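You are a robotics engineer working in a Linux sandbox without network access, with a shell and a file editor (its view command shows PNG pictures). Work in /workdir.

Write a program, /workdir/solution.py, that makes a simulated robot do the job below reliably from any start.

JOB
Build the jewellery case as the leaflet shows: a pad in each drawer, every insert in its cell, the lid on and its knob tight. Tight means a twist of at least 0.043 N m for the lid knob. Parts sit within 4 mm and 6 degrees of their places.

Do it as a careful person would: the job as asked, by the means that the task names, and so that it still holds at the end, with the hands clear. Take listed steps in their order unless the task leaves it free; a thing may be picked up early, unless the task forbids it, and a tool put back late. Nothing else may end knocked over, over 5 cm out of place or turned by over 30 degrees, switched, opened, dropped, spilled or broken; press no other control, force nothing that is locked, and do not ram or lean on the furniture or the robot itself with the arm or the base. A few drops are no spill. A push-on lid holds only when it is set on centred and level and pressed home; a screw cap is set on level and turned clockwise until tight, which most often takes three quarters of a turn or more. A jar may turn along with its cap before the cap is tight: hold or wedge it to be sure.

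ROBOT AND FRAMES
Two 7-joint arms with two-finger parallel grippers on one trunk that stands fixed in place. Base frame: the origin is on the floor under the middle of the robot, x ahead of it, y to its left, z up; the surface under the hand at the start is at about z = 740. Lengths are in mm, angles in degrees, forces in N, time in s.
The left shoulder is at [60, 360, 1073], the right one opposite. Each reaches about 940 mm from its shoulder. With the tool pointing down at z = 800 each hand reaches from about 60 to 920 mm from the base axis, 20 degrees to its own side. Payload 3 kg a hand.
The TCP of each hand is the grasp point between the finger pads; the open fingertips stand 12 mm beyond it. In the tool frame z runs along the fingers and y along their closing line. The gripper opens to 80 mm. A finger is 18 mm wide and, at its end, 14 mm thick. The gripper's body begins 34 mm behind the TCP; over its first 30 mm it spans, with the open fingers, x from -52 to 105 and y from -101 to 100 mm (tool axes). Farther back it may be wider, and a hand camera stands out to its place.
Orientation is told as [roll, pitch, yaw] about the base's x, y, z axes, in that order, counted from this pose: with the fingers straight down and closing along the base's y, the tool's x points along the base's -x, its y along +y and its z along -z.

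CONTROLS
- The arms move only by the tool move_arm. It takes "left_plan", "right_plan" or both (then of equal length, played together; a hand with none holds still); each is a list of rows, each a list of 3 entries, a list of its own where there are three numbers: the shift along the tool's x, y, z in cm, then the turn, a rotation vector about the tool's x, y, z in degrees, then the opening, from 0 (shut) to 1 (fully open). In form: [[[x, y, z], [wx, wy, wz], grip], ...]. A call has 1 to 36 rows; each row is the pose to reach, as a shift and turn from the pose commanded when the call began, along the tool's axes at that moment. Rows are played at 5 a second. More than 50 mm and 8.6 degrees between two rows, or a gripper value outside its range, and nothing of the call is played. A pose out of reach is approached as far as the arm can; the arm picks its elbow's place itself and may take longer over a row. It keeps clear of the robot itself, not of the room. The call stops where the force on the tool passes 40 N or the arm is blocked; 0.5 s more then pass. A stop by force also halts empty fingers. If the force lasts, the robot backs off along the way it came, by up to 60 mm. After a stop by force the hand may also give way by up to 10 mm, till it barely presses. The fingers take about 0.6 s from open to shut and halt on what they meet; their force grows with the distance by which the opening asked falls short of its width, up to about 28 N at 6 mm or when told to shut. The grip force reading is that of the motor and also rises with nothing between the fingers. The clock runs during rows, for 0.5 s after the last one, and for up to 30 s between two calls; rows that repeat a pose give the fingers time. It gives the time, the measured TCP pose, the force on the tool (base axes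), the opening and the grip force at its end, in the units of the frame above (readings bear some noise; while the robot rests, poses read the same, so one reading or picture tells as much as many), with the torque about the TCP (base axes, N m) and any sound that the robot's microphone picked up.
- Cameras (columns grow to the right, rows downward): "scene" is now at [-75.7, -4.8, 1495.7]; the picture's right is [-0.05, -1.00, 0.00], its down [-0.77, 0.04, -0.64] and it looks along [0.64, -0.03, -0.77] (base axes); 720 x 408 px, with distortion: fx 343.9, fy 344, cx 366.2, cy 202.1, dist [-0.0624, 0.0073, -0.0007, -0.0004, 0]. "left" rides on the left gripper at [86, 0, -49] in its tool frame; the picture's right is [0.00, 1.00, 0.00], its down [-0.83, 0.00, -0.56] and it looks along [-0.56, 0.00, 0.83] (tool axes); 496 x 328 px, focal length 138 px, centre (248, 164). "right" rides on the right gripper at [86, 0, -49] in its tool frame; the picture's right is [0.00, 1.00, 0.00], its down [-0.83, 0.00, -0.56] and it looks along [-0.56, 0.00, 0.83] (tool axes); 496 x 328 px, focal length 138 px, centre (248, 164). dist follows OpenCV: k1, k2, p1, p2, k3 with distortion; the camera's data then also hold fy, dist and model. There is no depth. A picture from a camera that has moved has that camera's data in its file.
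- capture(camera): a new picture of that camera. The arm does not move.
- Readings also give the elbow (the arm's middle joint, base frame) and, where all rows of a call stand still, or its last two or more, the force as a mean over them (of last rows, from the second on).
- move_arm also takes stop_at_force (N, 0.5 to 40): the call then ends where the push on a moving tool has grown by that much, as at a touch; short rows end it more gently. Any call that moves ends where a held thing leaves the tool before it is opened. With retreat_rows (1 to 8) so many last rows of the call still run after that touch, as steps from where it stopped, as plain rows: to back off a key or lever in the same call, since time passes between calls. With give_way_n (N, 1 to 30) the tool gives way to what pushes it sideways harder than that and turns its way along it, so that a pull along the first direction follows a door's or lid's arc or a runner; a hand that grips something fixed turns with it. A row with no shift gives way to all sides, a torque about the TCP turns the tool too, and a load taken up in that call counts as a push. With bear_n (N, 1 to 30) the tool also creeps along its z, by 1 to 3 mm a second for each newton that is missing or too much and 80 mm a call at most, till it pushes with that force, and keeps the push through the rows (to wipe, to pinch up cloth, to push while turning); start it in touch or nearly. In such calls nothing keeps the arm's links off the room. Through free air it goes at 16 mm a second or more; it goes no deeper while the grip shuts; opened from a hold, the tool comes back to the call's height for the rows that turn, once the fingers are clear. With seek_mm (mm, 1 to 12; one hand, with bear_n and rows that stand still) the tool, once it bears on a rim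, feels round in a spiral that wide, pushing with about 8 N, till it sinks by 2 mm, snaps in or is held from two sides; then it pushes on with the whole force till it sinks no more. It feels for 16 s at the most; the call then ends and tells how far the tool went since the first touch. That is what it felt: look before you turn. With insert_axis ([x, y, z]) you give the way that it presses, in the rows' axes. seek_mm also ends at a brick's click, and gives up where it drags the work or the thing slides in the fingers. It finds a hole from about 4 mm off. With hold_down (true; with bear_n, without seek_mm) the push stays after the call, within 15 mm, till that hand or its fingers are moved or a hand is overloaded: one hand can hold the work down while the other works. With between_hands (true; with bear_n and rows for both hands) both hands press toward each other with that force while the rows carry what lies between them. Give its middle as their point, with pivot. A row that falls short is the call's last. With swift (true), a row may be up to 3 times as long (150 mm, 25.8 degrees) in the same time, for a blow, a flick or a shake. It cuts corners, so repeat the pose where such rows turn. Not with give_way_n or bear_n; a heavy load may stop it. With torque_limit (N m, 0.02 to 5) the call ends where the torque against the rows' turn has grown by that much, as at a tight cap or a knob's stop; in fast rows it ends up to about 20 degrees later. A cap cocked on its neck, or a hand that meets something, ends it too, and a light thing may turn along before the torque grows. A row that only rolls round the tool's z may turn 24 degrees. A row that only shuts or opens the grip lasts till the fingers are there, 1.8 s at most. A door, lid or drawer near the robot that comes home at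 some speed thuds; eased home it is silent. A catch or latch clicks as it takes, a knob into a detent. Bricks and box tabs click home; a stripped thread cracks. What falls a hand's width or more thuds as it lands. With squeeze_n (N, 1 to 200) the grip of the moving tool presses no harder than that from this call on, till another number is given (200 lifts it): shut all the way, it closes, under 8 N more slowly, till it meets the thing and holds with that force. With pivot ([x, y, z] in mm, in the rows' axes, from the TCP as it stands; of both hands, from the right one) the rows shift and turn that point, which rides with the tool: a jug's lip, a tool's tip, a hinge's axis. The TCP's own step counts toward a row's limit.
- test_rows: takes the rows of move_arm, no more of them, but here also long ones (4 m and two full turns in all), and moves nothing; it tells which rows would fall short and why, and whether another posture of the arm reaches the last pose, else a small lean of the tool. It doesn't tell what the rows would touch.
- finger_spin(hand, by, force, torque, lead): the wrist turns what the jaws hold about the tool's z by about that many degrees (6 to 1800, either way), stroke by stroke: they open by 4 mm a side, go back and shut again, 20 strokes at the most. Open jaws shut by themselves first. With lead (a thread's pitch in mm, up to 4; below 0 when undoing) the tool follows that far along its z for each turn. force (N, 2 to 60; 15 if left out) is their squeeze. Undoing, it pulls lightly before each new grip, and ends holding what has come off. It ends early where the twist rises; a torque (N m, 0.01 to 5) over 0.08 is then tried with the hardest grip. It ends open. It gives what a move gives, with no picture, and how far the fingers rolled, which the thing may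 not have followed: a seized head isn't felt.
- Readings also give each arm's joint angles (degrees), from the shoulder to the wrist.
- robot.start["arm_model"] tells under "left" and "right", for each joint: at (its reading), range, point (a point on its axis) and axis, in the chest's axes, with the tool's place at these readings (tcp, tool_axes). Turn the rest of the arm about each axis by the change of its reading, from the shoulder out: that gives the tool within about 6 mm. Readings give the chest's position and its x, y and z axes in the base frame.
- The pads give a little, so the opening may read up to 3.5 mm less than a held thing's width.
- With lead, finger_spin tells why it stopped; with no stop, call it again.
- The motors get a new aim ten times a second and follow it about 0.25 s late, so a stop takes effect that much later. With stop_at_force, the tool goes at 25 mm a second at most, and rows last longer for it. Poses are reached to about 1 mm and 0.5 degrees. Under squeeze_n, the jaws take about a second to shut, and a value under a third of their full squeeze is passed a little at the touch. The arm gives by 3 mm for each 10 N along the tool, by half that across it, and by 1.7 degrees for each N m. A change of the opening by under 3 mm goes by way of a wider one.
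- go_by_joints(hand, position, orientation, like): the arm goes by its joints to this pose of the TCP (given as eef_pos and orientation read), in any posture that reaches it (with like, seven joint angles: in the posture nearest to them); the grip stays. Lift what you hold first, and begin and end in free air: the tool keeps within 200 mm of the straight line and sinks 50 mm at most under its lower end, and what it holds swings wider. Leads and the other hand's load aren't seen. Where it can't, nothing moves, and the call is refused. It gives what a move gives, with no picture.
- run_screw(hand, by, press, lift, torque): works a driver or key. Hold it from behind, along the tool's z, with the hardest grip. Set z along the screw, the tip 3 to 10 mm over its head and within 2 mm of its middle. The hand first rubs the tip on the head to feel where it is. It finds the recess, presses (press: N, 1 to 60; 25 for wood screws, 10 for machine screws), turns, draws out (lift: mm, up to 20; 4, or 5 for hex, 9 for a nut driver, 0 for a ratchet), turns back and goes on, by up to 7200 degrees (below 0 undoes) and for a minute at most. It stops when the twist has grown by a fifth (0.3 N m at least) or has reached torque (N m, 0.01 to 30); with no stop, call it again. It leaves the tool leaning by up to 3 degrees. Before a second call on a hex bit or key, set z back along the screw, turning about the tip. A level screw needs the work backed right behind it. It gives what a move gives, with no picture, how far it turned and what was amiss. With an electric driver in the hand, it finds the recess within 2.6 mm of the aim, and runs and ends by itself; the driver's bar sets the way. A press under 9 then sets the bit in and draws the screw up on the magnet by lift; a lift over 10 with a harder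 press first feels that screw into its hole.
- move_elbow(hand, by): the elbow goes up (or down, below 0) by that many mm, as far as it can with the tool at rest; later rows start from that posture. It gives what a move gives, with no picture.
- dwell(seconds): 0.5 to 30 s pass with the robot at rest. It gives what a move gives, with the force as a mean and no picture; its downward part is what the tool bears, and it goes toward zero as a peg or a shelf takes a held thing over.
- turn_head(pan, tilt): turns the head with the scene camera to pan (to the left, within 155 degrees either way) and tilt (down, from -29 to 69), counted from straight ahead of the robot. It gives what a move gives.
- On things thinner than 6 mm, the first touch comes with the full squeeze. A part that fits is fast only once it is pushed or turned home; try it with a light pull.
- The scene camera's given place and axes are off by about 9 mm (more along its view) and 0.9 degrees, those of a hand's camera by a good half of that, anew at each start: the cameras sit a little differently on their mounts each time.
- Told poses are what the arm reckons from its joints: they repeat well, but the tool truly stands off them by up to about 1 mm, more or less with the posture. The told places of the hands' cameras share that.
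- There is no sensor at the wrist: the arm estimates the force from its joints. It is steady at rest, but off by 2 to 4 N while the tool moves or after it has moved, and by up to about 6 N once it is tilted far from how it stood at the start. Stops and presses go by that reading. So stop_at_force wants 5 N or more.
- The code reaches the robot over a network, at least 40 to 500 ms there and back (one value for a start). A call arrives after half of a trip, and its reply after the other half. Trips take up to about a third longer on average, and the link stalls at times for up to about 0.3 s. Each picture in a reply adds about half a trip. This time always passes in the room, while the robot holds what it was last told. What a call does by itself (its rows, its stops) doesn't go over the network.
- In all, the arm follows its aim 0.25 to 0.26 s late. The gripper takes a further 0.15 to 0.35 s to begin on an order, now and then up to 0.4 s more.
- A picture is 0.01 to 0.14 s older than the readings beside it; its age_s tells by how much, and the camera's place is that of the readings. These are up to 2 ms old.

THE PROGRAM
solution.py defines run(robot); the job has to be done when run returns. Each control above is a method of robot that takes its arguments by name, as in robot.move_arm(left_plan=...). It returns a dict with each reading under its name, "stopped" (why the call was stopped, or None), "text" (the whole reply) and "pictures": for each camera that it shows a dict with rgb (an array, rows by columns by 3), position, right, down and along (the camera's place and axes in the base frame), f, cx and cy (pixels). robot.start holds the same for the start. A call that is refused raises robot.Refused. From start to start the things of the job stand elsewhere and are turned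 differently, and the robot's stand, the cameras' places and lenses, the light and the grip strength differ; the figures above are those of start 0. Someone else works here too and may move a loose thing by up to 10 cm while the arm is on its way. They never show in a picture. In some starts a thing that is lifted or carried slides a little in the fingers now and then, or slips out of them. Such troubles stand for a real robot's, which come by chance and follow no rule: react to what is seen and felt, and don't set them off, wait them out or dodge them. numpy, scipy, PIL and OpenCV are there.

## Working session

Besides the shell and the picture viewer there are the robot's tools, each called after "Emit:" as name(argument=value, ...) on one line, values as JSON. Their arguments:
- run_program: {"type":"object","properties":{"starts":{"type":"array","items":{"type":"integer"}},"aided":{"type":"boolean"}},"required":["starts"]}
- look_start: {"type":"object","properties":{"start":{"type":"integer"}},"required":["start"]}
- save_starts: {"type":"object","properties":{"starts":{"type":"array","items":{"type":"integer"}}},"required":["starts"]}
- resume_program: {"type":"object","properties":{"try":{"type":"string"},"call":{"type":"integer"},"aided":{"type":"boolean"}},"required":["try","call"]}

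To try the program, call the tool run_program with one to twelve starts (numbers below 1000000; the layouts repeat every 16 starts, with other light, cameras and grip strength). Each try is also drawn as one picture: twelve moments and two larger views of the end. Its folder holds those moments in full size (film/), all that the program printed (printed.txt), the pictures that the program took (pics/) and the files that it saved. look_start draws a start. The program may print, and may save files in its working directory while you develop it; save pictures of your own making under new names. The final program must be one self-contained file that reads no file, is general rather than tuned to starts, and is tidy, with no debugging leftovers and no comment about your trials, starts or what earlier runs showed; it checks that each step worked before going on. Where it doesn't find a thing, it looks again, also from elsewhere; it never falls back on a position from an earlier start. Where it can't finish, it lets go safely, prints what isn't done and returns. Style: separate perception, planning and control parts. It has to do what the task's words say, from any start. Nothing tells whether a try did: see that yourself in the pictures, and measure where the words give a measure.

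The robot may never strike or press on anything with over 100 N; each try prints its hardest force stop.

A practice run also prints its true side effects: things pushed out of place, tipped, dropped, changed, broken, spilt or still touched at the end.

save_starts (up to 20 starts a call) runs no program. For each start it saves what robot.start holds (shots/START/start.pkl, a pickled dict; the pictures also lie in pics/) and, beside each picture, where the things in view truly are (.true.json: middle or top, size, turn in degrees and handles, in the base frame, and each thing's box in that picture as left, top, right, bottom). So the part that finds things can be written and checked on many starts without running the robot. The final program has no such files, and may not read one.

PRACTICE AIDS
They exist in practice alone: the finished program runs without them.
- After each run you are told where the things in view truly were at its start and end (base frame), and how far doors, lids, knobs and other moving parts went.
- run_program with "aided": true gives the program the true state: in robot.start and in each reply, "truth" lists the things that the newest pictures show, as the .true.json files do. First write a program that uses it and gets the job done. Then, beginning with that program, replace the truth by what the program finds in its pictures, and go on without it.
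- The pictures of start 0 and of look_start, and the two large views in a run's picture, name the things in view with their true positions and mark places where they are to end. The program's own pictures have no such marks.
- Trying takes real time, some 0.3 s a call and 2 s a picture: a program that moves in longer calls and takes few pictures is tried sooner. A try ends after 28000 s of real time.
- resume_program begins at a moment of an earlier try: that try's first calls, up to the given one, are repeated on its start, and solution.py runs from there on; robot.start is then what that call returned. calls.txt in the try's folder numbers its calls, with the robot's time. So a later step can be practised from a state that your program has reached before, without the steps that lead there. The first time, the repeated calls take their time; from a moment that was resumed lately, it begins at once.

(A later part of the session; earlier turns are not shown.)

```bash
cd /workdir && cat src/42_plan.py
```

```text
def lattice(xs, ys, z, pitch=7.0):
    x, y = (np.linspace(low, high, int(np.ceil((high - low) / pitch)) + 1) for low, high in (xs, ys))
    return np.array(list(itertools.product(x, y, [z])))


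BODY_POINTS = np.concatenate([
    lattice((-23, 23), (-101, 101), -34), lattice((-33, 33), (-103, 103), -65, 12),
    lattice((-54, -23), (-20, 20), -42), lattice((23, 70), (-8, 8), -62), lattice((70, 110), (-24, 24), -44),
    lattice((-50, 50), (-100, 100), -110, 25), lattice((-60, 60), (-60, 60), -200, 40)])
FINGER_POINTS = np.concatenate([lattice((-9, 9), (0, 14), TIP, 4), lattice((-10, 10), (14, 19), -8), lattice((-11, 11), (19, 27), -24)])
PAD_POINTS = np.array(list(itertools.product((-7, -3, 3, 7), [0], TIP - np.array([1, 4, 8, 13]))))


def hand_points(opening):
    """Points on the underside of the gripper, in the tool frame."""
    finger = FINGER_POINTS + (0, opening / 2, 0)
    return np.concatenate([BODY_POINTS, finger, finger * (1, -1, 1)])


def base_points(shape):
    low, high = shape.vertices.min(axis=0), shape.vertices.max(axis=0)
    return lattice((low[0], high[0]), (low[1], high[1]), 0, 12)


class Space:
    """How high the table is covered, leaving out some things and those that ride on them.

    Round a given spot it is told finely, with the hollows of the things; else things count as solid blocks."""

    def __init__(self, bench, without=(), spot=None):
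        self.grid = WHOLE_TABLE if spot is None else Grid(spot[:2] - 300, spot[:2] + 300, 1.25)
        things = bench.without(without).things
        bodies = [apply(thing.pose, body.vertices) for thing in things for body in ([thing.shape] if spot is None else thing.shape.solids)]
        heights = relief(bodies, self.grid, bench.ground)
        self.tight, self.wide = (cv2.dilate(heights, np.ones((size, size), np.uint8)) for size in (3, 9))

    def clearance(self, points):
        """The least height of the points over what lies under or beside them."""
        return (points[:, 2] - self.wide[self.grid.cells(points)]).min()

    def cost(self, points, least=1.4):
        cells = self.grid.cells(points)
        if (points[:, 2] - self.tight[cells]).min() < least:
            return np.inf
        return float((points[:, 2] - self.wide[cells]).min() < least)


class Grasp:
    """A way to hold a part: the fingertips at a spot of its frame, closing across the given width.

    With a skew the open fingers come down turned by that angle, and the part turns to them as they shut.
    For a part that isn't upright, the spot and the angles are told in another frame on it."""

    def __init__(self, spot, yaw, width, pitch=0.0, skew=0.0, cost=0.0, frame=np.eye(4)):
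        x, y, self.tips = self.spot = np.array(spot, float)
        lean, twist = np.radians([abs(pitch), abs(skew)])
        self.pose = frame @ tool_pose((x, y, self.tips + 9 * np.sin(lean) + 5 * np.cos(lean)), yaw, pitch) @ shift(z=5 - TIP)
        self.width, self.skew = width, turn(z=skew)
        self.opening = min((width + 18 * np.sin(twist)) / np.cos(twist) + 11, FULL_OPENING)
        self.cost = cost + abs(pitch) / 20 + abs(skew) / 12
        self.points = hand_points(self.opening)

    def on(self, thing):
        """The tool's pose when the fingers shut on the thing."""
        return thing.pose @ self.skew @ self.pose


def block_grasps(shape, tips, **options):
    return [Grasp((0, 0, tips), yaw, shape.size[1 - yaw // 90 % 2], **options) for yaw in (0, 90, 180, 270)]


def fitting_grasps(shape):
    """The grasps with which a part can be put in its place."""
    if shape is PAD:
        return [Grasp((0, y, 6), yaw, shape.size[0], cost=abs(y) / 20) for y in (0, -15, 15) for yaw in (90, 270)]
    if shape is DRAWER:
        return [Grasp((0, -2, 16), 90, DRAWER_SIZE[0], pitch=-8)]
    if shape is LONG_DIVIDER:
        return [Grasp((0, 0, 12.5), yaw, 2.4) for yaw in (0, 180)]
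    if shape is SHORT_DIVIDER:
        return [Grasp((x, 0, 12.5), yaw, 2.4) for x in (-20, 20) for yaw in (0, 180)]
    if shape is ROLL:
        return [Grasp((0, 0, 6), yaw, shape.size[0]) for yaw in (90, 270)]
    if shape in (STUD_PAD, PILLOW):
        return block_grasps(shape, 6 + (shape is PILLOW))
    if shape is LID:
        return [Grasp((0, 0, 13.6), yaw, 5, cost=0.5 * bool(yaw % 180)) for yaw in range(0, 360, 30)]
    if shape is KNOB:
        return [Grasp((0, 0, 6), yaw, 23.2) for yaw in range(0, 360, 30)]
    return []


def moving_grasps(shape):
    """The grasps with which a part can be moved on the table."""
    grasps = []
    for pitch in (0, 15, -15, 30, -30):
        if shape is CASE:
            grasps += [Grasp((x, side * (CASE_SIZE[1] / 2 - 3), 45), yaw, 6, pitch, cost=abs(x) / 10)
                       for x in (0, -12, 12) for side in (-1, 1) for yaw in (0, 180)]
        elif shape in (PAD, DRAWER):
            grasps += [Grasp((0, y, shape.height / 4), yaw, shape.size[0], pitch, cost=abs(y) / 25)
                       for y in (0, -20, 20, -38, 38) for yaw in (90, 270)]
            if shape is DRAWER:
                grasps += [Grasp((0, DRAWER_SIZE[1] / 2 - 0.9, 19), yaw, 1.8, pitch, cost=2) for yaw in (0, 180)]
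        elif shape is ROLL:
            grasps += block_grasps(shape, 3, pitch=pitch)
            grasps += [Grasp((0, 0, 3), yaw, shape.size[1], pitch, skew) for yaw in (0, 180) for skew in (-45, -30, -15, 15, 30, 45)]
        elif shape in (STUD_PAD, PILLOW):
            grasps += [grasp for skew in (0, -20, 20) for grasp in block_grasps(shape, shape.height / 4, pitch=pitch, skew=skew)]
        elif shape is KNOB:
            grasps += [Grasp((0, 0, 6), yaw, 23.2, pitch) for yaw in range(0, 360, 20)]
        elif shape is LID and abs(pitch) < 20:
            grasps += [Grasp((0, 0, 13.6), yaw, 5, pitch, cost=abs(pitch) / 10) for yaw in range(0, 360, 30)]
    return grasps


def shoves(shape):
    """The shut fingertips just off the middle of a part's sides, from where they can push it over the table."""
    grasps = []
    for side, yaw, pitch in itertools.product((0, 90, 180, 270), (0, 90, 180, 270), (0, 15, -15, 30, -30)):
        fingers = 16 if yaw % 180 else 9 + shape.height * np.tan(np.radians(abs(pitch)))
        x, y, _ = apply(turn(z=side), (shape.size[side // 90 % 2] / 2 + fingers + 5, 0, 0))
        grasps.append(Grasp((x, y, min(4, shape.height / 4)), side + yaw, 0, pitch))
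    return grasps if shape in (PAD, ROLL, STUD_PAD, PILLOW) else []


def level_frame(thing, across):
    """The frame at a thing's middle, told in the thing's own, whose y is that direction and whose x is level."""
    ahead = np.cross(across, UP) / np.linalg.norm(np.cross(across, UP))
    return inverse(thing.pose) @ make_pose(thing.centre, np.c_[ahead, across, np.cross(ahead, across)])


def loose_grasps(thing):
    """The grasps for a thing that may lie any way up: across each of its narrow axes that is about level."""
    shape, grasps = thing.shape, []
    if shape is LID:
        return MOVING_GRASPS[LID]
    outline = np.concatenate([base_points(shape), base_points(shape) + shape.height * UP])
    planes = Solid(shape.vertices, shape.colour).planes
    for axis, sign in itertools.product(range(3), (-1, 1)):
        width = shape.size[axis]
        if width > 62 or abs(thing.pose[2, axis]) > 0.55:
            continue
        frame, pads = level_frame(thing, sign * thing.pose[:3, axis]), PAD_POINTS + (0, max(width / 2 - 1.5, 0), 0)
        length, _, height = np.ptp(apply(inverse(frame), shape.vertices), axis=0)
        heights = np.arange(least_clearance(shape) + 0.6, height, max(1.5, height / 12)) - height / 2
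        for x, tips, pitch in itertools.product(np.array((0, -0.2, 0.2, -0.35, 0.35)) * length, heights, PITCHES):
            grasp = Grasp((x, 0, tips), 0, width, pitch, frame=frame)
            hold = (apply(grasp.pose, pads) @ planes[:, :3].T + planes[:, 3] < 0).all(axis=1).mean()
            ahead, _, deep = apply(inverse(grasp.pose), outline).T
            if hold >= 0.25 and not ((deep < -30) & (ahead > -58)).any():
                grasp.cost = abs(pitch) / 100 + abs(x) / 40 + 1.5 * (1 - hold)
                grasps.append(grasp)
    return grasps


def turns_to_go(shape, pose):
    """How many quarter turns it takes to get a shape upright from a level pose."""
    if shape in DIVIDERS:
        return 0 if pose[2, 2] > 0.7 else 1 if abs(pose[2, 1]) > 0.7 else np.inf
    return 0 if shape in (PAD, PILLOW) and pose[2, 2] < -0.7 else round(tilt_of(pose) / 90)


def landing(shape, grasp):
    """The best way to let a shape go over the table: its cost, the pose then, and the pose in which it comes to rest.

    Where the hand can't lean far enough, the shape is set on an edge from which it tips the rest of the way."""
    best = (np.inf, None, None)
    for angles in ((0, 0), (90, 0), (-90, 0), (0, 90), (0, -90), (180, 0)):
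        rest = resting(shape, turn(*angles) @ shift(*-shape.middle))
        cost = 4 * turns_to_go(shape, rest) + (rest[2, :3] @ shape.middle + rest[2, 3] - TABLE_Z) / 25
        axis = np.cross((rest @ grasp.pose)[:3, 2], -UP)
        lean, axis = 180 - tilt_of(rest @ grasp.pose), axis / (np.linalg.norm(axis) + 1e-9)
        for left in np.arange(0, min(lean, 56) + 1, 4) if cost < best[0] else ():
            pose = resting(shape, turn(*axis * left) @ rest)
            foot = np.abs((turn(*axis * (left * (2 if shape is KNOB else 1.25) + 2)) @ rest)[2, :3]) / shape.size
            if foot.argmax() != np.abs(rest[2, :3]).argmax():
                break
            if lean - left < 62 and apply(pose @ grasp.pose, grasp.points)[:, 2].min() > TABLE_Z + least_clearance(shape):
                best = min(best, (cost + left / 25 + (lean - left) / 100, pose, rest), key=lambda option: option[0])
                break
    return best


def least_clearance(shape):
    """How near the fingertips may come to the table. A flat divider is pinched with them all but on it."""
    return -0.5 if shape in DIVIDERS else 1.4


SHAPES = (CASE, DRAWER, PAD, LONG_DIVIDER, SHORT_DIVIDER, ROLL, STUD_PAD, PILLOW, LID, KNOB)
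FITTING_GRASPS = {shape: fitting_grasps(shape) for shape in SHAPES}
MOVING_GRASPS = {shape: moving_grasps(shape) for shape in SHAPES}
SHOVES = {shape: shoves(shape) for shape in SHAPES}
DRAWER_FRONT_GRASP = Grasp((0, -41, 17), 90, DRAWER_SIZE[0], pitch=-8)
PITCHES = (-38, -25, -12, 0, 15, 30, 42, 50, 60)
DROPPED_IN = (PAD, ROLL, STUD_PAD, PILLOW)      # these leave no room for the fingers, which stay over the rim
SQUEEZE = {DRAWER: 9, PILLOW: 6}                # in N; other parts bear the whole grip
PINCH = 7                                       # in N, for a divider that is held from edge to edge


class Place:
    """Where a part belongs: its seat in a host, and the height of the rim over which it goes in.

    A part whose seat is close to a wall goes in that far off it along y."""

    def __init__(self, name, shape, host, seat, rim, off_wall=0.0):
        self.name, self.shape, self.host, self.seat, self.rim, self.off_wall = name, shape, host, seat, rim, off_wall
        self.part, self.begun = None, None

    def way(self, grasp, seat):
        """The part's poses in the host's frame, from just before it enters to where the fingers let go.

        A drawer goes in with one corner first, is brought against that side of its bay and then turned straight."""
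        if self.shape is DRAWER:
            side = -1 if seat[0, 3] > 0 else 1
            corner = shift(side * DRAWER_SIZE[0] / 2, DRAWER_SIZE[1] / 2)
            steps = [(-6, -3, 9), (6.5, -3, 9), (6.5, 1.5, 9), (7, 1.5, 0), (32, 0.7, 0)]
            return [seat @ shift(side * aside, depth - DRAWER_SIZE[1], 1.4) @ corner @ turn(z=side * yaw) @ inverse(corner)
                    for depth, aside, yaw in steps]
        depth = self.rim - seat[2, 3]
        release = raised(seat, depth + 1.2 - grasp.tips if self.shape in DROPPED_IN else 0)
        return [shift(y=self.off_wall) @ pose for pose in (raised(seat, depth + 7), release)] + [release]

    def drawn(self, out):
        """The seat of a drawer that stands out of its bay by so much. Past its middle, its front sinks to the table."""
        sill = shift(0, -CASE_SIZE[1] / 2, BAY_FLOOR)
        slope = np.degrees(np.arcsin(BAY_FLOOR / out)) if out > DRAWER_SIZE[1] / 2 + 2 else 0
        return sill @ turn(x=slope) @ inverse(sill) @ shift(y=-out) @ self.seat

    def stands_out(self, pose):
        """By how much a drawer at that pose stands out of the bay."""
        return (self.seat - inverse(self.host.pose) @ pose)[1, 3]

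    def threshold(self):
        """Where a drawer stands on the table in front of its bay."""
        return self.host.pose @ shift(0, -DRAWER_SIZE[1] - 16, -BAY_FLOOR) @ self.seat

    def is_ready_for(self, thing):
        return self.shape is not DRAWER or (np.abs(to_vector(shift(y=-6) @ inverse(self.threshold()) @ thing.pose)) < (8, 26, 2, 3, 3, 12)).all()

    def seat_of(self, thing):
        """The seat in or just over which a fallen part lies, or None."""
        pose = inverse(self.host.pose) @ thing.pose
        if self.shape is DRAWER:
            out = self.stands_out(thing.pose)
            return self.drawn(out) if -8 < out < DRAWER_SIZE[1] - 14 and close(pose, self.drawn(out), 8, 8) else None
        seat = min(self.seats(), key=lambda seat: gap(seat, pose)[1])
        offset = np.abs(apply(pose, self.shape.middle) - apply(seat, self.shape.middle))
        fits = (offset < (5, 8.1, 6) if self.shape is ROLL else offset < (5, 5, 16)).all()
        return seat if self.shape in DROPPED_IN and fits and (self.shape is ROLL or mismatch(self.shape, seat, pose) < 22) else None

    def seats(self):
        return [self.seat @ turn(z=angle) for angle in self.shape.symmetry]


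def leaflet_places(case, drawers, lid):
    """The places in the leaflet's order."""
    rim, cell_x, cell_y = CASE_SIZE[2], 52.8, 25.1
    places = [Place("a pad in a drawer", PAD, drawer, shift(z=DRAWER_FLOOR), DRAWER_SIZE[2]) for drawer in drawers]
    places += [Place("a drawer in its bay", DRAWER, case, shift(bay * BAY_PITCH, (DRAWER_SIZE[1] - CASE_SIZE[1]) / 2, BAY_FLOOR), rim)
               for bay in (0, -1, 1)]
    places += [Place("the long divider", LONG_DIVIDER, case, shift(z=TRAY_FLOOR), rim)]
    places += [Place("a short divider", SHORT_DIVIDER, case, standing(x, 0, TRAY_FLOOR, 90), rim) for x in (-SLOT_X, SLOT_X)]
    places += [Place("a ring roll", ROLL, case, shift(-cell_x, 16 * side - cell_y, TRAY_FLOOR), rim, -2 * side)
               for side in (-1, 1, 0)]
    places += [Place("a stud pad", STUD_PAD, case, shift(x, -cell_y, TRAY_FLOOR), rim) for x in (0, cell_x)]
    places += [Place("a watch pillow", PILLOW, case, shift(x, cell_y, TRAY_FLOOR), rim) for x in (0, cell_x)]
    return places + [Place("the lid", LID, case, shift(z=rim - LID_SKIRT), rim),
                     Place("the knob", KNOB, lid, shift(z=KNOB_HOME + THREAD_LENGTH), STUD_TOP)]


Plan = collections.namedtuple("Plan", "cost arm thing grasp goal")
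< truncated lines 275-349 >
...          outline = apply(turn(z=yaw), base_points(thing.shape))[:, :2]
            least = room[WHOLE_TABLE.cells(centres[:, None] + outline)].min(axis=1)
            costs = (wanted - least.clip(0, wanted)) / 8 + np.linalg.norm(centres - thing.position[:2], axis=1) / 200
            spots += [(cost, x, y, yaw) for cost, (x, y) in zip(costs[least > 10], centres[least > 10])]
        return sorted(spots)

    def move_aside(self, thing, reserved, onward):
        """A way to move a thing to a free spot from which onward() gives a plan for it, or None."""
        picks, start, best = self.picks(thing, MOVING_GRASPS[thing.shape])[:12], thing.pose, None
        space = Space(self.bench, [thing])
        for spot_cost, x, y, yaw in self.free_spots(thing, reserved) if picks else ():
            if best is not None and spot_cost + picks[0].cost + 1 > best.cost:
                break
            thing.pose = standing(x, y, TABLE_Z, yaw)
            plan = self.put_down(picks, thing.pose, space)
            after = plan and onward()
            if after is not None and (best is None or spot_cost + plan.cost + after.cost < best.cost):
                best = plan._replace(cost=spot_cost + plan.cost + after.cost)
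        thing.pose = start
        return best

    def set_down(self, held, spots):
        """A way to lay the thing of a plan on one of the free spots, as upright as its grasp allows, and its pose at rest."""
        space, (_, pose, rest) = Space(self.bench, [held.thing]), landing(held.thing.shape, held.grasp)
        near = (spot for spot in spots if 280 < np.linalg.norm(spot[1:3] - held.arm.reach.shoulder[:2]) < 660)
        for _, x, y, yaw in itertools.islice(near, 2500) if pose is not None else ():
            plan = self.put_down([held._replace(cost=0)], standing(x, y, 0, yaw) @ pose, space)
            if plan and plan.cost < 0.4:
                return plan, standing(x, y, 0, yaw) @ rest
        return None

    def turn_over(self, thing, reserved):
        """The same for a fallen thing that has yet to be picked up, or None."""
        space, options = Space(self.bench, [thing], thing.centre), []
        for pick in self.picks(thing, loose_grasps(thing), space):
            tool = pick.grasp.on(thing)
            if all(self.pose_cost(pick.arm, make_pose(back * way_up(tool)) @ tool, pick.grasp, space) < np.inf for back in (12, 25, 40)):
                options.append(pick._replace(cost=pick.cost + landing(thing.shape, pick.grasp)[0]))
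        spots = self.free_spots(thing, reserved, 90)
        note("options", len(options), [round(plan.cost, 1) for plan in sorted(options, key=lambda plan: plan.cost)[:3]])
        ways = (self.set_down(pick, spots) for pick in sorted(options, key=lambda plan: plan.cost)[:20])
        return next(filter(None, ways), None)

    def hand_over(self, divider, place):
        """For a divider that lies flat: one hand's plan to pinch its end and hold it out aslant, and the other's to take it to its place."""
        fine, space, options = Space(self.bench, [divider], divider.centre), Space(self.bench, [divider, place.host]), []
        for end in (-1, 1):
            frame = level_frame(divider, np.cross(divider.pose[:3, 0] * end, UP))
            pinch = Grasp((6 - divider.shape.size[0] / 2, 0, -1.2), 0, divider.shape.height, frame=frame)
            grasp = Grasp((-end * max(0.0, 79 - divider.shape.size[0] / 2), 0, 12.5), 90 - 90 * end, 2.4)
            for give, yaw, lean in itertools.product(self.picks(divider, [pinch], fine), (-90, 90), (-45, 45)):
                taker, meeting = next(arm for arm in self.arms if arm is not give.arm), standing(*MEETING, yaw) @ turn(x=lean)
                giving, taking = meeting @ pinch.pose, meeting @ grasp.pose
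                if giving[2, 2] < 0 < give.arm.reach.side * (giving - taking)[1, 3]:
                    cost = give.cost + give.arm.reach.cost(giving) + taker.reach.cost(taking)
                    take = self.deliver(place, [Plan(cost, taker, divider, grasp, None)], space)
                    options += [(give._replace(goal=meeting), take)] * (take is not None)
        return min(options, key=lambda pair: pair[1].cost, default=None)

    def shove(self, thing):
        """A way to push a part with the shut fingertips to where it can be picked up, or None."""
        start, space, plans = thing.pose, Space(self.bench, [thing]), []
        ways, outline = self.picks(thing, SHOVES[thing.shape], space), base_points(thing.shape) + (0, 0, 2)
        for heading in np.array([(1, 0), (-1, 0), (0, 1), (0, -1)]):
            picks = [pick for pick in ways if pick.grasp.spot[:2] @ heading < -1][:8]
            for distance in range(20, 170, 10):
                goal = start @ shift(*heading * distance)
                picks, under = [pick for pick in picks if self.put_down([pick], goal, space)], apply(goal, outline)
                if not picks or space.cost(under) == np.inf or self.bench.ground.room_at(under).min() < 3:
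                    break
                thing.pose = goal @ shift(*heading * -10)
                after = self.picks(thing, MOVING_GRASPS[thing.shape], space)
                if after:
                    plan = self.put_down(picks, goal, space)
                    plans.append(plan._replace(cost=plan.cost + after[0].cost + distance / 100))
        thing.pose = start
        return cheapest(plans)

    def movable(self, thing):
        return bool(self.picks(thing, MOVING_GRASPS[thing.shape]) or self.shove(thing))

    def room_round(self, spots, yaw, with_lane):
        """How much bare table is left round the case, and round its lane, at each of the spots."""
        corners = list(itertools.product((-80, 0, 80), (85, 0, -160) if with_lane else (50, -50)))
        return self.bench.ground.room_at(spots[:, None] + corners @ turn(z=yaw)[:2, :2].T).min(axis=1)

    def stands_well(self, case, place):
        """Whether the place can be filled with the case where it is."""
        room = self.room_round(case.position[None, :2], yaw_of(case.pose), True)[0] if place.shape is DRAWER else 1
        return room > 0 and Planner(self.bench.without(self.in_lane(case, case.pose)), self.arms).serving_cost(place) < np.inf

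    def rough_sites(self, case, with_lane):
        """Poses for the case on the bare table, those with the fewest things in the way first."""
        things = [thing for thing in self.bench.things if thing.host is None and thing is not case]
        outlines = [apply(thing.pose, base_points(thing.shape))[:, :2] for thing in things]
        centres = np.array(list(itertools.product(np.arange(360.0, 760, 20), np.arange(-260.0, 261, 20))))
        choices = [(case.position[None, :2], yaw_of(case.pose), 0.0)] + [(centres, yaw, 1.5) for yaw in range(0, 360, 15)]
        sites = []
        for spots, yaw, cost in choices:
            axes = turn(z=yaw)[:2, :2]
            costs = cost + np.where(self.room_round(spots, yaw, with_lane) > 12, 0, np.inf)
            for arm in self.arms:
                costs = costs + (np.linalg.norm(spots - arm.reach.shoulder[:2], axis=1) - 620).clip(0) / 50
            for thing, outline in zip(things, outlines):
                local = (outline - spots[:, None]) @ axes
                beside = (np.abs(local) - CASE_SIZE[:2] / 2).max(axis=2).min(axis=1)
                blocks = (beside < 14) | with_lane & in_lane(local).any(axis=1)
                costs = costs + np.where(blocks, {RACK: np.inf, LID: 2.5}.get(thing.shape, 1.2), 0.3 * (beside < 45))
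            sites += [(cost, x, y, yaw) for cost, (x, y) in zip(costs, spots) if cost < np.inf]
        return sorted(sites)

    def in_lane(self, case, site):
        """The loose things that lie where the drawers go in, with the case at that site."""
        return [thing for thing in self.bench.loose()
                if thing is not case and in_lane(apply(inverse(site) @ thing.pose, base_points(thing.shape))).any()]

    def in_the_way(self, case, site):
        """The loose things that lie on a site, or could not be picked up with the case on it."""
        start, blockers = case.pose, []
        case.pose, margin = site, 0 if close(start, site, 5, 4) else 14
        for thing in self.bench.loose():
            local = apply(inverse(site) @ thing.pose, base_points(thing.shape))[:, :2]
            if thing is not case and ((np.abs(local) - CASE_SIZE[:2] / 2).max(axis=1).min() < margin
                                      or not self.picks(thing, FITTING_GRASPS[thing.shape]) and not self.movable(thing)):
                blockers.append(thing)
        case.pose = start
        return blockers

    def site_cost(self, case, site, places, with_lane):
        """How much work it is to do the places with the case at that site."""
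        blockers = set(self.in_the_way(case, site) + self.in_lane(case, site) * with_lane)
        cleared = Planner(self.bench.without(blockers), self.arms)
        cost = sum({LID: 2.5}.get(thing.shape, 1.2) + 20 * (not self.movable(thing)) for thing in blockers)
        if not close(case.pose, site, 5, 4):
            move = cleared.put_down(cleared.picks(case, MOVING_GRASPS[CASE]), site, Space(cleared.bench, [case]))
            cost += 1.5 + move.cost if move else np.inf
        start, spare = case.pose, [thing for thing in cleared.bench.things if thing.host is None or thing.host.shape is RACK]
        case.pose = site
        for place in places if cost < np.inf else ():
            thing = next((thing for thing in spare if thing.shape is place.shape), None)
            plan = thing and cleared.direct(thing, place)
            spare = [other for other in spare if other is not thing]
            cost += min(plan.cost, 3) / 3 if plan else 1.2
            if place.host is case and (not plan or place.shape is DRAWER):
                cost += cleared.serving_cost(place)
            if cost == np.inf:
                break
        case.pose = start
        return cost

    def site(self, case, places, with_lane):
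        """The best pose for the case in which to do the remaining places, or None."""
        tried, best = [], (np.inf, None)
        for rough, x, y, yaw in self.rough_sites(case, with_lane):
            if len(tried) >= (14 if best[0] < 20 else 60):
                break
            if all(np.hypot(x - u, y - v) > 45 or abs(wrap(yaw - w)) > 25 for u, v, w in tried):
                tried.append((x, y, yaw))
                site = standing(x, y, TABLE_Z, yaw)
                best = min(best, (self.site_cost(case, site, places, with_lane), site), key=lambda pair: pair[0])
        note("site", len(tried), best[0], None if best[1] is None else (best[1][:2, 3], yaw_of(best[1])))
        return best[1]

    def flight(self, arm, goal):
        """The corners of a way to the goal on which the empty hand clears everything."""
        points, space = hand_points(max(arm.opening, arm.grip)), Space(self.bench)
        level = 14 + max(pose[2, 3] - space.clearance(apply(pose, points)) for pose in [arm.aim] + arm.reach.leg(arm.aim, goal, 15))
        return [raised(pose, level - pose[2, 3]) for pose in (arm.aim, goal) if pose[2, 3] < level - 0.5] + [goal]

    def carriage(self, arm, goal):
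        """Rows that carry a load to the goal without haste, no higher than need be and clear of the table's edge."""
        load, space = arm.load, Space(self.bench, [arm.load])
        under = apply(load.seat, base_points(load.shape))
        points = np.concatenate([hand_points(arm.opening), apply(load.seat, load.shape.vertices), under])
        line = [arm.aim] + arm.reach.leg(arm.aim, goal, 16)
        sideways, count = np.cross((goal - arm.aim)[:3, 3], UP), len(line)

        def bent(bulge):
            return [make_pose(sideways * bulge * np.sin(np.pi * k / (count - 1))) @ pose for k, pose in enumerate(line)]

        def cost(bulge):
            below = np.concatenate([apply(pose, under) for pose in bent(bulge)])
            covered, edge = space.tight[WHOLE_TABLE.cells(below)] > TABLE_Z, self.bench.ground.room_at(below) < 20
            reach = max(arm.reach.cost(pose) for pose in bent(bulge))
            return covered.mean() + 3 * edge.mean() + 0.3 * abs(bulge) + 0.05 * min(reach, 100)

        poses = bent(min((0, 0.12, -0.12, 0.25, -0.25, 0.4, -0.4), key=cost))
        needs = np.array([pose[2, 3] - space.clearance(apply(pose, points)) + 12 for pose in poses])
        needs[[0, -1]] = np.maximum(needs[[0, -1]], (arm.aim[2, 3], goal[2, 3]))
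        levels = (needs - 14 * (np.abs(np.subtract.outer(range(count), range(count))) - 1).clip(0)).max(axis=1)
        poses = [raised(pose, level - pose[2, 3]) for pose, level in zip(poses, levels)]
        return arm.reach.leg(arm.aim, poses[0], 14) + poses + arm.reach.leg(poses[-1], goal, 14)

    def vantages(self, arm, spot, height, top):
        """Poses from which the camera, that high over a spot, sees it from above and from three sides; the hand stays over the top."""
        space, points, poses = Space(self.bench, [arm.tool]), hand_points(FULL_OPENING), []
        middle = arm.reach.wrist_middle + arm.reach.bearing(make_pose(spot))
        sense = np.copysign(1, arm.reach.wrist_turn(arm.aim))
        for turned, slant in ((115, 0.55), (0, 0.15), (0, 0.55), (-115, 0.55)):
            for extra, share in itertools.product((0, -25, 25, -50, 50), (1, 0.6)):
                pose = tool_pose((*spot[:2], max(spot[2] + height - 49, top + 35)), middle + sense * turned + extra)
                pose = pose @ shift(x=share * slant * height - 86)
                lift = max(0.0, 25 - space.clearance(apply(pose, points)))
                if lift < 70 and arm.reach.cost(raised(pose, lift)) < np.inf:
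                    poses.append(raised(pose, lift))
                    break
        return poses

    def lookout(self, arm, tool, top, backs):
        """A pose over the given one, and drawn back from it, from which the camera looks nearly straight down at that spot."""
        level = tool_pose((*tool[:2, 3], max(top + 65, TABLE_Z + 110)), tool_yaw(tool))
        space, points = Space(self.bench, [arm.tool]), hand_points(FULL_OPENING)
        for axes, back in itertools.product((level[:3, :3], tool[:3, :3]), backs):
            look = make_pose((level @ shift(x=-back))[:3, 3], axes)
            lift = max(0.0, 12 - space.clearance(apply(look, points)))
            if lift < 25 and arm.reach.cost(raised(look, lift)) < np.inf:
                break
        return raised(look, lift)

    def pressing_pose(self, arm, thing, spot):
        """The pose in which the shut fingertips touch a spot on a fitted part, or None if the hand can't get down there."""
        space, points = Space(self.bench, [thing.host.host or thing.host]), hand_points(0)
        poses = (tool_pose(spot + TIP * UP, tool_yaw(arm.aim) + yaw) for yaw in (0, 90, -90))
        return next((pose for pose in poses if arm.reach.cost(pose) + space.cost(apply(raised(pose, -2), points[:len(BODY_POINTS)])) < np.inf), None)
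```

```bash
cd /workdir && cat src/36_fallen.py src/38_bench.py
```

```text
def relief(bodies, grid, ground):
    """The height of the ground, and of the convex bodies on it, over each cell of the grid."""
    heights = np.zeros(grid.x.shape, np.float32)
    for corners in sorted(bodies, key=lambda corners: corners[:, 2].max()):
        grid.paint(heights, corners, float(corners[:, 2].max()))
    return np.maximum(heights, ground.heights if grid is WHOLE_TABLE else ground.heights[WHOLE_TABLE.cells(np.dstack([grid.x, grid.y]))])


class Hull:
    """The space over a patch of the table, with how much the views agree that something new of one colour fills each cell."""

    def __init__(self, colour, views, grid, known, ground):
        self.grid, self.low, self.cell = grid, np.r_[grid.low, TABLE_Z - 2 * grid.cell], grid.cell
        levels = np.arange(self.low[2], TABLE_Z + 115, grid.cell)
        points = np.stack(np.broadcast_arrays(grid.x[..., None], grid.y[..., None], levels), axis=-1)
        flat, total, seen = points.reshape(len(points), -1, 3), 0.0, 0.0
        for view in views:
            evidence, known_depth = self._evidence(colour, view, known, ground)
            pixels = view.project(flat)
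            weight = view.holds(pixels, 1) * (view.depth(flat) < sample(known_depth, pixels))
            total, seen = total + weight * sample(evidence, pixels), seen + weight
        self.fill = (total / np.maximum(seen, 0.7 * len(views))).reshape(points.shape[:3]).astype(np.float32)
        bodies = [apply(thing.pose, solid.vertices) for thing in known for solid in thing.shape.solids]
        self.floor = cv2.erode(relief(bodies, grid, ground), np.ones((2, 2), np.uint8))
        self.above = levels > self.floor[..., None] - grid.cell

    @staticmethod
    def _evidence(colour, view, known, ground):
        """For each pixel: what speaks for or against the new thing, and how far the known things leave the sight free."""
        rows, columns = np.mgrid[0:view.height:2, 0:view.width:2] + 0.5
        pixels = np.c_[columns.ravel(), rows.ravel()]
        depth, colours = view.first_hits(pixels, known + view.hand)
        unclear = (colours == colour) | (colours == "hand")
        afield = (colours == "table") & (ground.room_at(view.on_plane(pixels, TABLE_Z)) < 1)

        def image(values):
            return cv2.resize(values.reshape(rows.shape).astype(np.float32), (view.width, view.height), interpolation=cv2.INTER_NEAREST)

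        shown = soft(view.layer(colour), 0.3, 0.5) if colour == "pillow" else view.layer(colour)
        evidence = np.minimum(2.5 * shown - 1.5, 1 - 0.8 * image(afield))
        return evidence.astype(np.float32), image(depth.clip(0, 2000)) * (1 - cv2.dilate(image(unclear), np.ones((5, 5), np.uint8)))

    def lumps(self, count):
        """The cells of the largest filled lumps, as points."""
        labels, _ = ndimage.label((self.fill > 0.35) & self.above)
        sizes = np.bincount(labels.ravel())[1:]
        return [np.argwhere(labels == label + 1) * self.cell + self.low for label in np.argsort(-sizes)[:count] if sizes[label] > 15]

    def poses(self, shape, lump, count):
        """Distinct poses near a lump at which the shape lies best and lowest within the filled space; found by random steps uphill."""
        random = np.random.default_rng(0)
        solids = [solid.vertices for solid in shape.solids if solid.colour == shape.colour]
        body = np.array([random.dirichlet((1, 1)) @ random.choice(solids[k % len(solids)], 2) for k in range(96)]) - shape.middle
        swarm = 1600 if shape.radius > 45 else 700
        leans = Rotation.from_rotvec(np.radians(18) * random.normal(size=(swarm, 3))) * Rotation.from_euler("z", random.uniform(0, 7, (swarm, 1)))
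        turns = leans if shape in (LID, DRAWER) else Rotation.random(swarm, random_state=random)
        centres = random.choice(lump, swarm) - turns.apply(random.choice(body, swarm))

        def scores(fill, turns, centres):
            points = body @ turns.as_matrix().transpose(0, 2, 1) + centres[:, None]
            filled = ndimage.map_coordinates(fill, ((points - self.low) / self.cell).reshape(-1, 3).T, order=1, cval=-1)
            sunk = soft(self.floor[self.grid.cells(points)] - points[..., 2], 1, 5)
            return (filled.reshape(sunk.shape) - 2 * sunk).mean(axis=1) - centres[:, 2] / 150

        for blur, step in ((3, 7), (1.5, 3.5), (0.7, 1.8), (0.4, 0.9)):
            fill = ndimage.gaussian_filter(self.fill, blur)
            best = scores(fill, turns, centres)
            for _ in range(24):
                twists = Rotation.from_rotvec(0.7 * step / np.sqrt(body.var(axis=0).sum() - body.var(axis=0)) * random.normal(size=centres.shape) / 2)
                trial = turns * twists, centres + step / 2 * random.normal(size=centres.shape)
                score = scores(fill, *trial)
                better = (score > best)[:, None]
                turns = Rotation.from_quat(np.where(better, trial[0].as_quat(), turns.as_quat()))
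                centres, best = np.where(better, trial[1], centres), np.maximum(score, best)
            order = np.argsort(-best)[:len(best) // 2]
            turns, centres = turns[order], centres[order]
        found = []
        for centre, axes in zip(centres, turns.as_matrix()):
            pose = make_pose(centre, axes) @ shift(*-shape.middle)
            if len(found) < count and all(mismatch(shape, pose, other) > 4 for other in found):
                found.append(pose)
        return found


def mismatch(shape, first, second):
    """How far apart the outlines of a shape at two poses lie."""
    directions = Rotation.create_group("I").apply(UP)
    reaches = [(apply(pose, shape.vertices) @ directions.T).max(axis=0) for pose in (first, second)]
    return np.abs(reaches[0] - reaches[1]).max()


def about_middle(shape, x=0.0, y=0.0, z=0.0):
    return shift(*shape.middle) @ turn(x, y, z) @ shift(*-shape.middle)


def resting(shape, pose, level=TABLE_Z):
    """The pose, let down or lifted till the shape just touches that level."""
    return raised(pose, level - apply(pose, shape.vertices)[:, 2].min())


def levelled(shape, pose):
    """The nearest pose at which one of a shape's axes is plumb."""
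    axis = np.abs(pose[2, :3]).argmax()
    plumb = pose[:3, axis] * np.sign(pose[2, axis])
    centre = shift(*apply(pose, shape.middle))
    return centre @ make_pose(rotation=Rotation.align_vectors([UP], [plumb])[0].as_matrix()) @ inverse(centre) @ pose


def stands_on_table(thing):
    upright = standing(*thing.centre[:2], TABLE_Z, yaw_of(thing.pose))
    return tilt_of(thing.pose) < 20 and mismatch(thing.shape, thing.pose, upright) < 2.8


def lies_flat(thing):
    """Whether a thing is a divider that lies on its face on the table."""
    return thing.shape in DIVIDERS and apply(thing.pose, thing.shape.vertices)[:, 2].max() < TABLE_Z + 5


LOOK_ALIKES = {ROLL: [(90, 0, 0), (180, 0, 0), (270, 0, 0)], STUD_PAD: [(0, 0, 90)], PILLOW: [(0, 0, 90)], KNOB: [(180, 0, 0)],
               DRAWER: [(0, 0, 180)]}
MARKS = {STUD_PAD: [(x, y, STUD_PAD.height) for x in (-12, 12) for y in (-11, 11)],
         LONG_DIVIDER: [(x, 0, z) for x in (-SLOT_X, SLOT_X) for z in (19, 23)], SHORT_DIVIDER: [(0, 0, z) for z in (5, 7, 9)]}


def marks_shown(shape, pose, views):
    """How plainly the views show the holes or notches of a shape at that pose."""
    marks, offsets = np.array(MARKS[shape]), np.arange(-7, 7.1, 0.5)
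    contrasts, weights = [0.2], [0.1]
    for view in views:
        eye = apply(inverse(pose), view.pose[:3, 3]) - marks.mean(axis=0)
        colours = sample(view.image, view.project(apply(pose, marks[:, None] + offsets[:, None] * (1, 0, 0))))
        around = np.median(colours, axis=1, keepdims=True)
        contrast = np.linalg.norm(colours - around, axis=2) / np.linalg.norm(around, axis=2)
        contrasts.append(np.median(contrast[:, np.abs(offsets) < 3].max(axis=1)))
        weights.append(soft((eye[2] if shape is STUD_PAD else abs(eye[1])) / np.linalg.norm(eye), 0.3, 0.6) * (120 / np.linalg.norm(eye)) ** 2)
    return np.average(contrasts, weights=weights)


class Search:
    """Looks over a patch of the table for a thing that may lie any way up, on the table or on the known things."""

    def __init__(self, shape, views, grid, known, ground):
        self.shape, self.views, self.grid, self.known, self.ground = shape, views, grid, known, ground
        self.hull = Hull(shape.colour, views, grid, known, ground)

    def usual_poses(self):
        """Where the shape seems to stand on the table or, if it is a divider, to lie flat."""
        shape, rest = self.shape, np.eye(4)
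        if shape in DIVIDERS:
            rest = resting(shape, about_middle(shape, 90), 0)
            shape = Shape("flat divider", [Solid(apply(rest, shape.vertices), shape.colour)], shape.colour)
        allowed = self.ground.room_at(np.dstack([self.grid.x, self.grid.y])) > 5
        return [thing.pose @ rest for thing in find([shape], self.views, self.grid, allowed, self.known)]

    def fit(self, pose, lying):
        """Fits the shape to the edges, freely or on the level. Returns the evidence for it, its support and the thing."""
        thing = Thing(self.shape, pose)
        chosen, freedom = best_views(thing, self.views, 3), np.array((6, 6, 0, 0, 0, 12) if lying else (6, 6, 6, 12, 12, 12), float)
        if not chosen:
            return -np.inf, 0.0, thing
        share = fit_pose(thing, chosen, freedom, self.known, (4, 2.5, 1.5), inverse(pose) @ shift(*thing.centre))
        weights = np.concatenate([Edges(view, thing, self.known).search(2).robust_weights(1.2) for view in chosen])
        sunk = max(0.0, TABLE_Z - 1 - apply(thing.pose, self.shape.vertices)[:, 2].min())
        likelihood = (1 + 0.25 * lying) * (1 + 0.12 * (self.shape is ROLL) * thing.pose[2, 2]) / (1 + sunk / 5)
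        return (weights - 0.25).sum() * likelihood, share, thing

    def fits(self, pose):
        """The free fit from a pose, and the fits on each of the levels that lie close under it."""
        level_pose = levelled(self.shape, pose)
        inner = apply(level_pose, self.shape.middle + np.array(list(itertools.product(np.linspace(-0.35, 0.35, 7), repeat=3))) * self.shape.size)
        under, bottom = self.hull.floor[self.grid.cells(inner)], apply(level_pose, self.shape.vertices)[:, 2].min()
        levels = [level for level in {np.quantile(under, 0.5, method="lower"), under.max()} if abs(level - bottom) < 14]
        return [self.fit(pose, False)] + [self.fit(resting(self.shape, level_pose, level), True) for level in levels]

    def result(self, guesses=()):
        """The pose that the views bear out best, or None."""
        shape, trials = self.shape, [self.fit(pose, True) for pose in self.usual_poses()]
        if shape is not CASE:
            guesses = [*guesses, *(pose for lump in self.hull.lumps(3) for pose in self.hull.poses(shape, lump, 3))]
            trials += [trial for pose in guesses for trial in self.fits(pose)]
        for _, _, thing in sorted(trials, key=lambda trial: -trial[0])[:2]:
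            for angles in [(0, 0, 0)] + LOOK_ALIKES.get(shape, []):
                trials += self.fits(thing.pose @ about_middle(shape, *angles))
        evidence, share, thing = max(trials, key=lambda trial: trial[0], default=(0, 0, None))
        note("fallen", evidence, share, thing and (thing.centre, tilt_of(thing.pose)))
        return self.right_way_up(thing) if evidence > 3 and share > 0.3 else None

    def right_way_up(self, thing):
        """Chooses among the poses that have the same outline."""
        shape, pose = self.shape, thing.pose
        if shape is KNOB:
            return pose @ turn(z=np.degrees(np.arctan2(-pose[2, 0], pose[2, 1])))
        poses = [pose, pose @ about_middle(shape, 180)]
        if shape in MARKS:
            return max(poses, key=lambda pose: marks_shown(shape, pose, best_views(thing, self.views, 3)))
        return min(poses, key=tilt_of) if shape in (PAD, PILLOW) else pose


STOCK = [CASE, FULL_RACK, LID, KNOB] + [DRAWER, PAD, ROLL] * 3 + [STUD_PAD, PILLOW] * 2
LANDMARKS = [CASE, FULL_RACK, LID] + [DRAWER, PAD] * 3 + [STUD_PAD] * 2
LEAST_SUPPORT = collections.defaultdict(lambda: 0.42, {PILLOW: 0.3, ROLL: 0.55})


class Bench:
    """What is known of the table and of the things on it."""

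    def __init__(self, things=(), ground=None):
        self.things, self.ground, self.lost = list(things), ground, None
        self.lengthwise = collections.Counter()     # for each pillow, the evidence that its x is the longer side

    def without(self, things):
        return Bench([thing for thing in self.things if not any(thing is out or thing.rides(out) for out in things)], self.ground)

    def take_stock(self, views):
        """Calibrates the cameras and finds all the parts. Returns the shapes that are missing."""
        landmarks = find(LANDMARKS, views, WHOLE_TABLE, least=0.04)
        if len(landmarks) < 3:
            return STOCK
        calibrate([thing for thing in landmarks if thing.shape not in (CASE, FULL_RACK)], views, (6, 4, 2.5))
        self.ground = Ground(views, find(LANDMARKS, views, WHOLE_TABLE))
        self.things = find(STOCK, views, WHOLE_TABLE, self.ground.room > 8)
        calibrate([thing for thing in self.things if thing.shape is not PILLOW], views, (2.5, 1.5))
        missing = list(STOCK)
        for thing in self.things:
            missing.remove(thing.shape)
        for rack in self.all(FULL_RACK):
            rack.shape = RACK
            self.things += [Thing(shape, seat, rack) for shape, seat in RACK_SEATS]
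        return missing

    def all(self, shape):
        return [thing for thing in self.things if thing.shape is shape]

    def loose(self):
        return [thing for thing in self.things if thing.host is None and thing.shape is not RACK]

    def near(self, thing, margin=60):
        return [other for other in self.things if other is not thing and np.linalg.norm(
            other.position[:2] - thing.position[:2]) < other.shape.radius + thing.shape.radius + margin]

    def measure(self, thing, view, freedom, reaches=(5, 3, 2, 1.5), about=np.eye(4)):
        """Corrects a thing's pose from a close view. False, and no change, if the view doesn't show it there."""
        before = thing.pose
        share = fit_pose(thing, [view], np.array(freedom, float), self.near(thing), reaches, about)
        note("measure", thing, share, to_vector(inverse(before @ about) @ thing.pose @ about), view)
        if share < LEAST_SUPPORT[thing.shape]:
            thing.pose = before
        return share >= LEAST_SUPPORT[thing.shape]

    def measure_standing(self, thing, view):
        """The same for a thing that stands on the table."""
        before = thing.pose
        share = fit_standing(thing, [view], self.near(thing), (6, 3, 2, 1.5))
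        note("standing", thing, share, to_vector(inverse(before) @ thing.pose), view)
        if share < LEAST_SUPPORT[thing.shape]:
            thing.pose = before
            return False
        if thing.shape is DRAWER:
            face_drawer(thing, [view])
        if thing.shape is PILLOW:
            thing.pose = thing.pose @ turn(z=90 * round((yaw_of(before) - yaw_of(thing.pose)) / 90))
            self.lengthwise[thing] += centre_pillow(thing, view)
            note("lengthwise", self.lengthwise[thing])
            if self.lengthwise[thing] < 0:
                thing.pose, self.lengthwise[thing] = thing.pose @ turn(z=90), -self.lengthwise[thing]
        return True

    def measure_held(self, thing, view):
        """The same for a thing in the fingers, which may have slid down or swung between them."""
        seat, corners = thing.seat, thing.shape.vertices
        freedom = (0.05, 0.02, 6, 0.02, 5, 10 if thing.shape is LID else 0.02)
        self.measure(thing, view, freedom, (7, 4, 2.5, 1.5), inverse(seat) @ shift(z=TIP / 2))
        if np.abs(apply(thing.seat, corners) - apply(seat, corners)).max() < 1.5 and thing.shape is not LID:
            thing.seat = seat

    def patch_round(self, thing, spot, radius):
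        """The part of the table that a thing can cover if its middle is within the radius of a spot."""
        radius += thing.shape.radius
        return Grid(np.maximum(spot[:2] - radius, WHOLE_TABLE.low), np.minimum(spot[:2] + radius, WHOLE_TABLE.high))

    def stand_at(self, thing, pose, views):
        """Notes that a thing stands on the table, facing about as before unless the views tell otherwise."""
        turned = abs(wrap(yaw_of(pose) - yaw_of(thing.pose))) > 90
        thing.host, thing.pose = None, standing(*pose[:2, 3], TABLE_Z, yaw_of(pose) + 180 * turned)
        self.lengthwise[thing] = 0
        if thing.shape is DRAWER:
            face_drawer(thing, views)

    def search(self, thing, views):
        """Looks for a thing that isn't where it was. True if it is found standing on the table."""
        grid = self.patch_round(thing, thing.position, 160)
        allowed = self.ground.room_at(np.dstack([grid.x, grid.y])) > 5
        found = find([thing.shape], views, grid, allowed, self.without([thing]).things, 0.15)
        note("search", thing, [t.position for t in found])
        if found:
            self.stand_at(thing, found[0].pose, views)
        return bool(found)

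    def search_fallen(self, thing, views, spot, radius):
        """Looks round a spot for a thing that may lie any way up. True if it is found."""
        guesses = [thing.pose] + [rack.pose @ seat for rack in self.all(RACK) for shape, seat in RACK_SEATS if shape is thing.shape
                                  and not any(other.host is rack and close(other.seat, seat, 8, 360) for other in self.things)]
        pose = Search(thing.shape, views, self.patch_round(thing, spot, radius), self.without([thing]).things, self.ground).result(guesses)
        if pose is not None and stands_on_table(Thing(thing.shape, pose)):
            self.stand_at(thing, pose, views)
        elif pose is not None:
            thing.pose = pose
        return pose is not None

    def keep_track(self, view, apart_from):
        """Follows the loose things in a view that have been moved since they were last seen."""
        for thing in self.loose():
            if thing is not apart_from and np.linalg.norm(thing.position[:2] - view.tool[:2, 3]) < 200:
                edges = Edges(view, thing, self.near(thing, 120)).search(3)
                if len(edges.points) > 12 and support([edges], 2.0) < 0.2:
                    self.search(thing, [view])
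```

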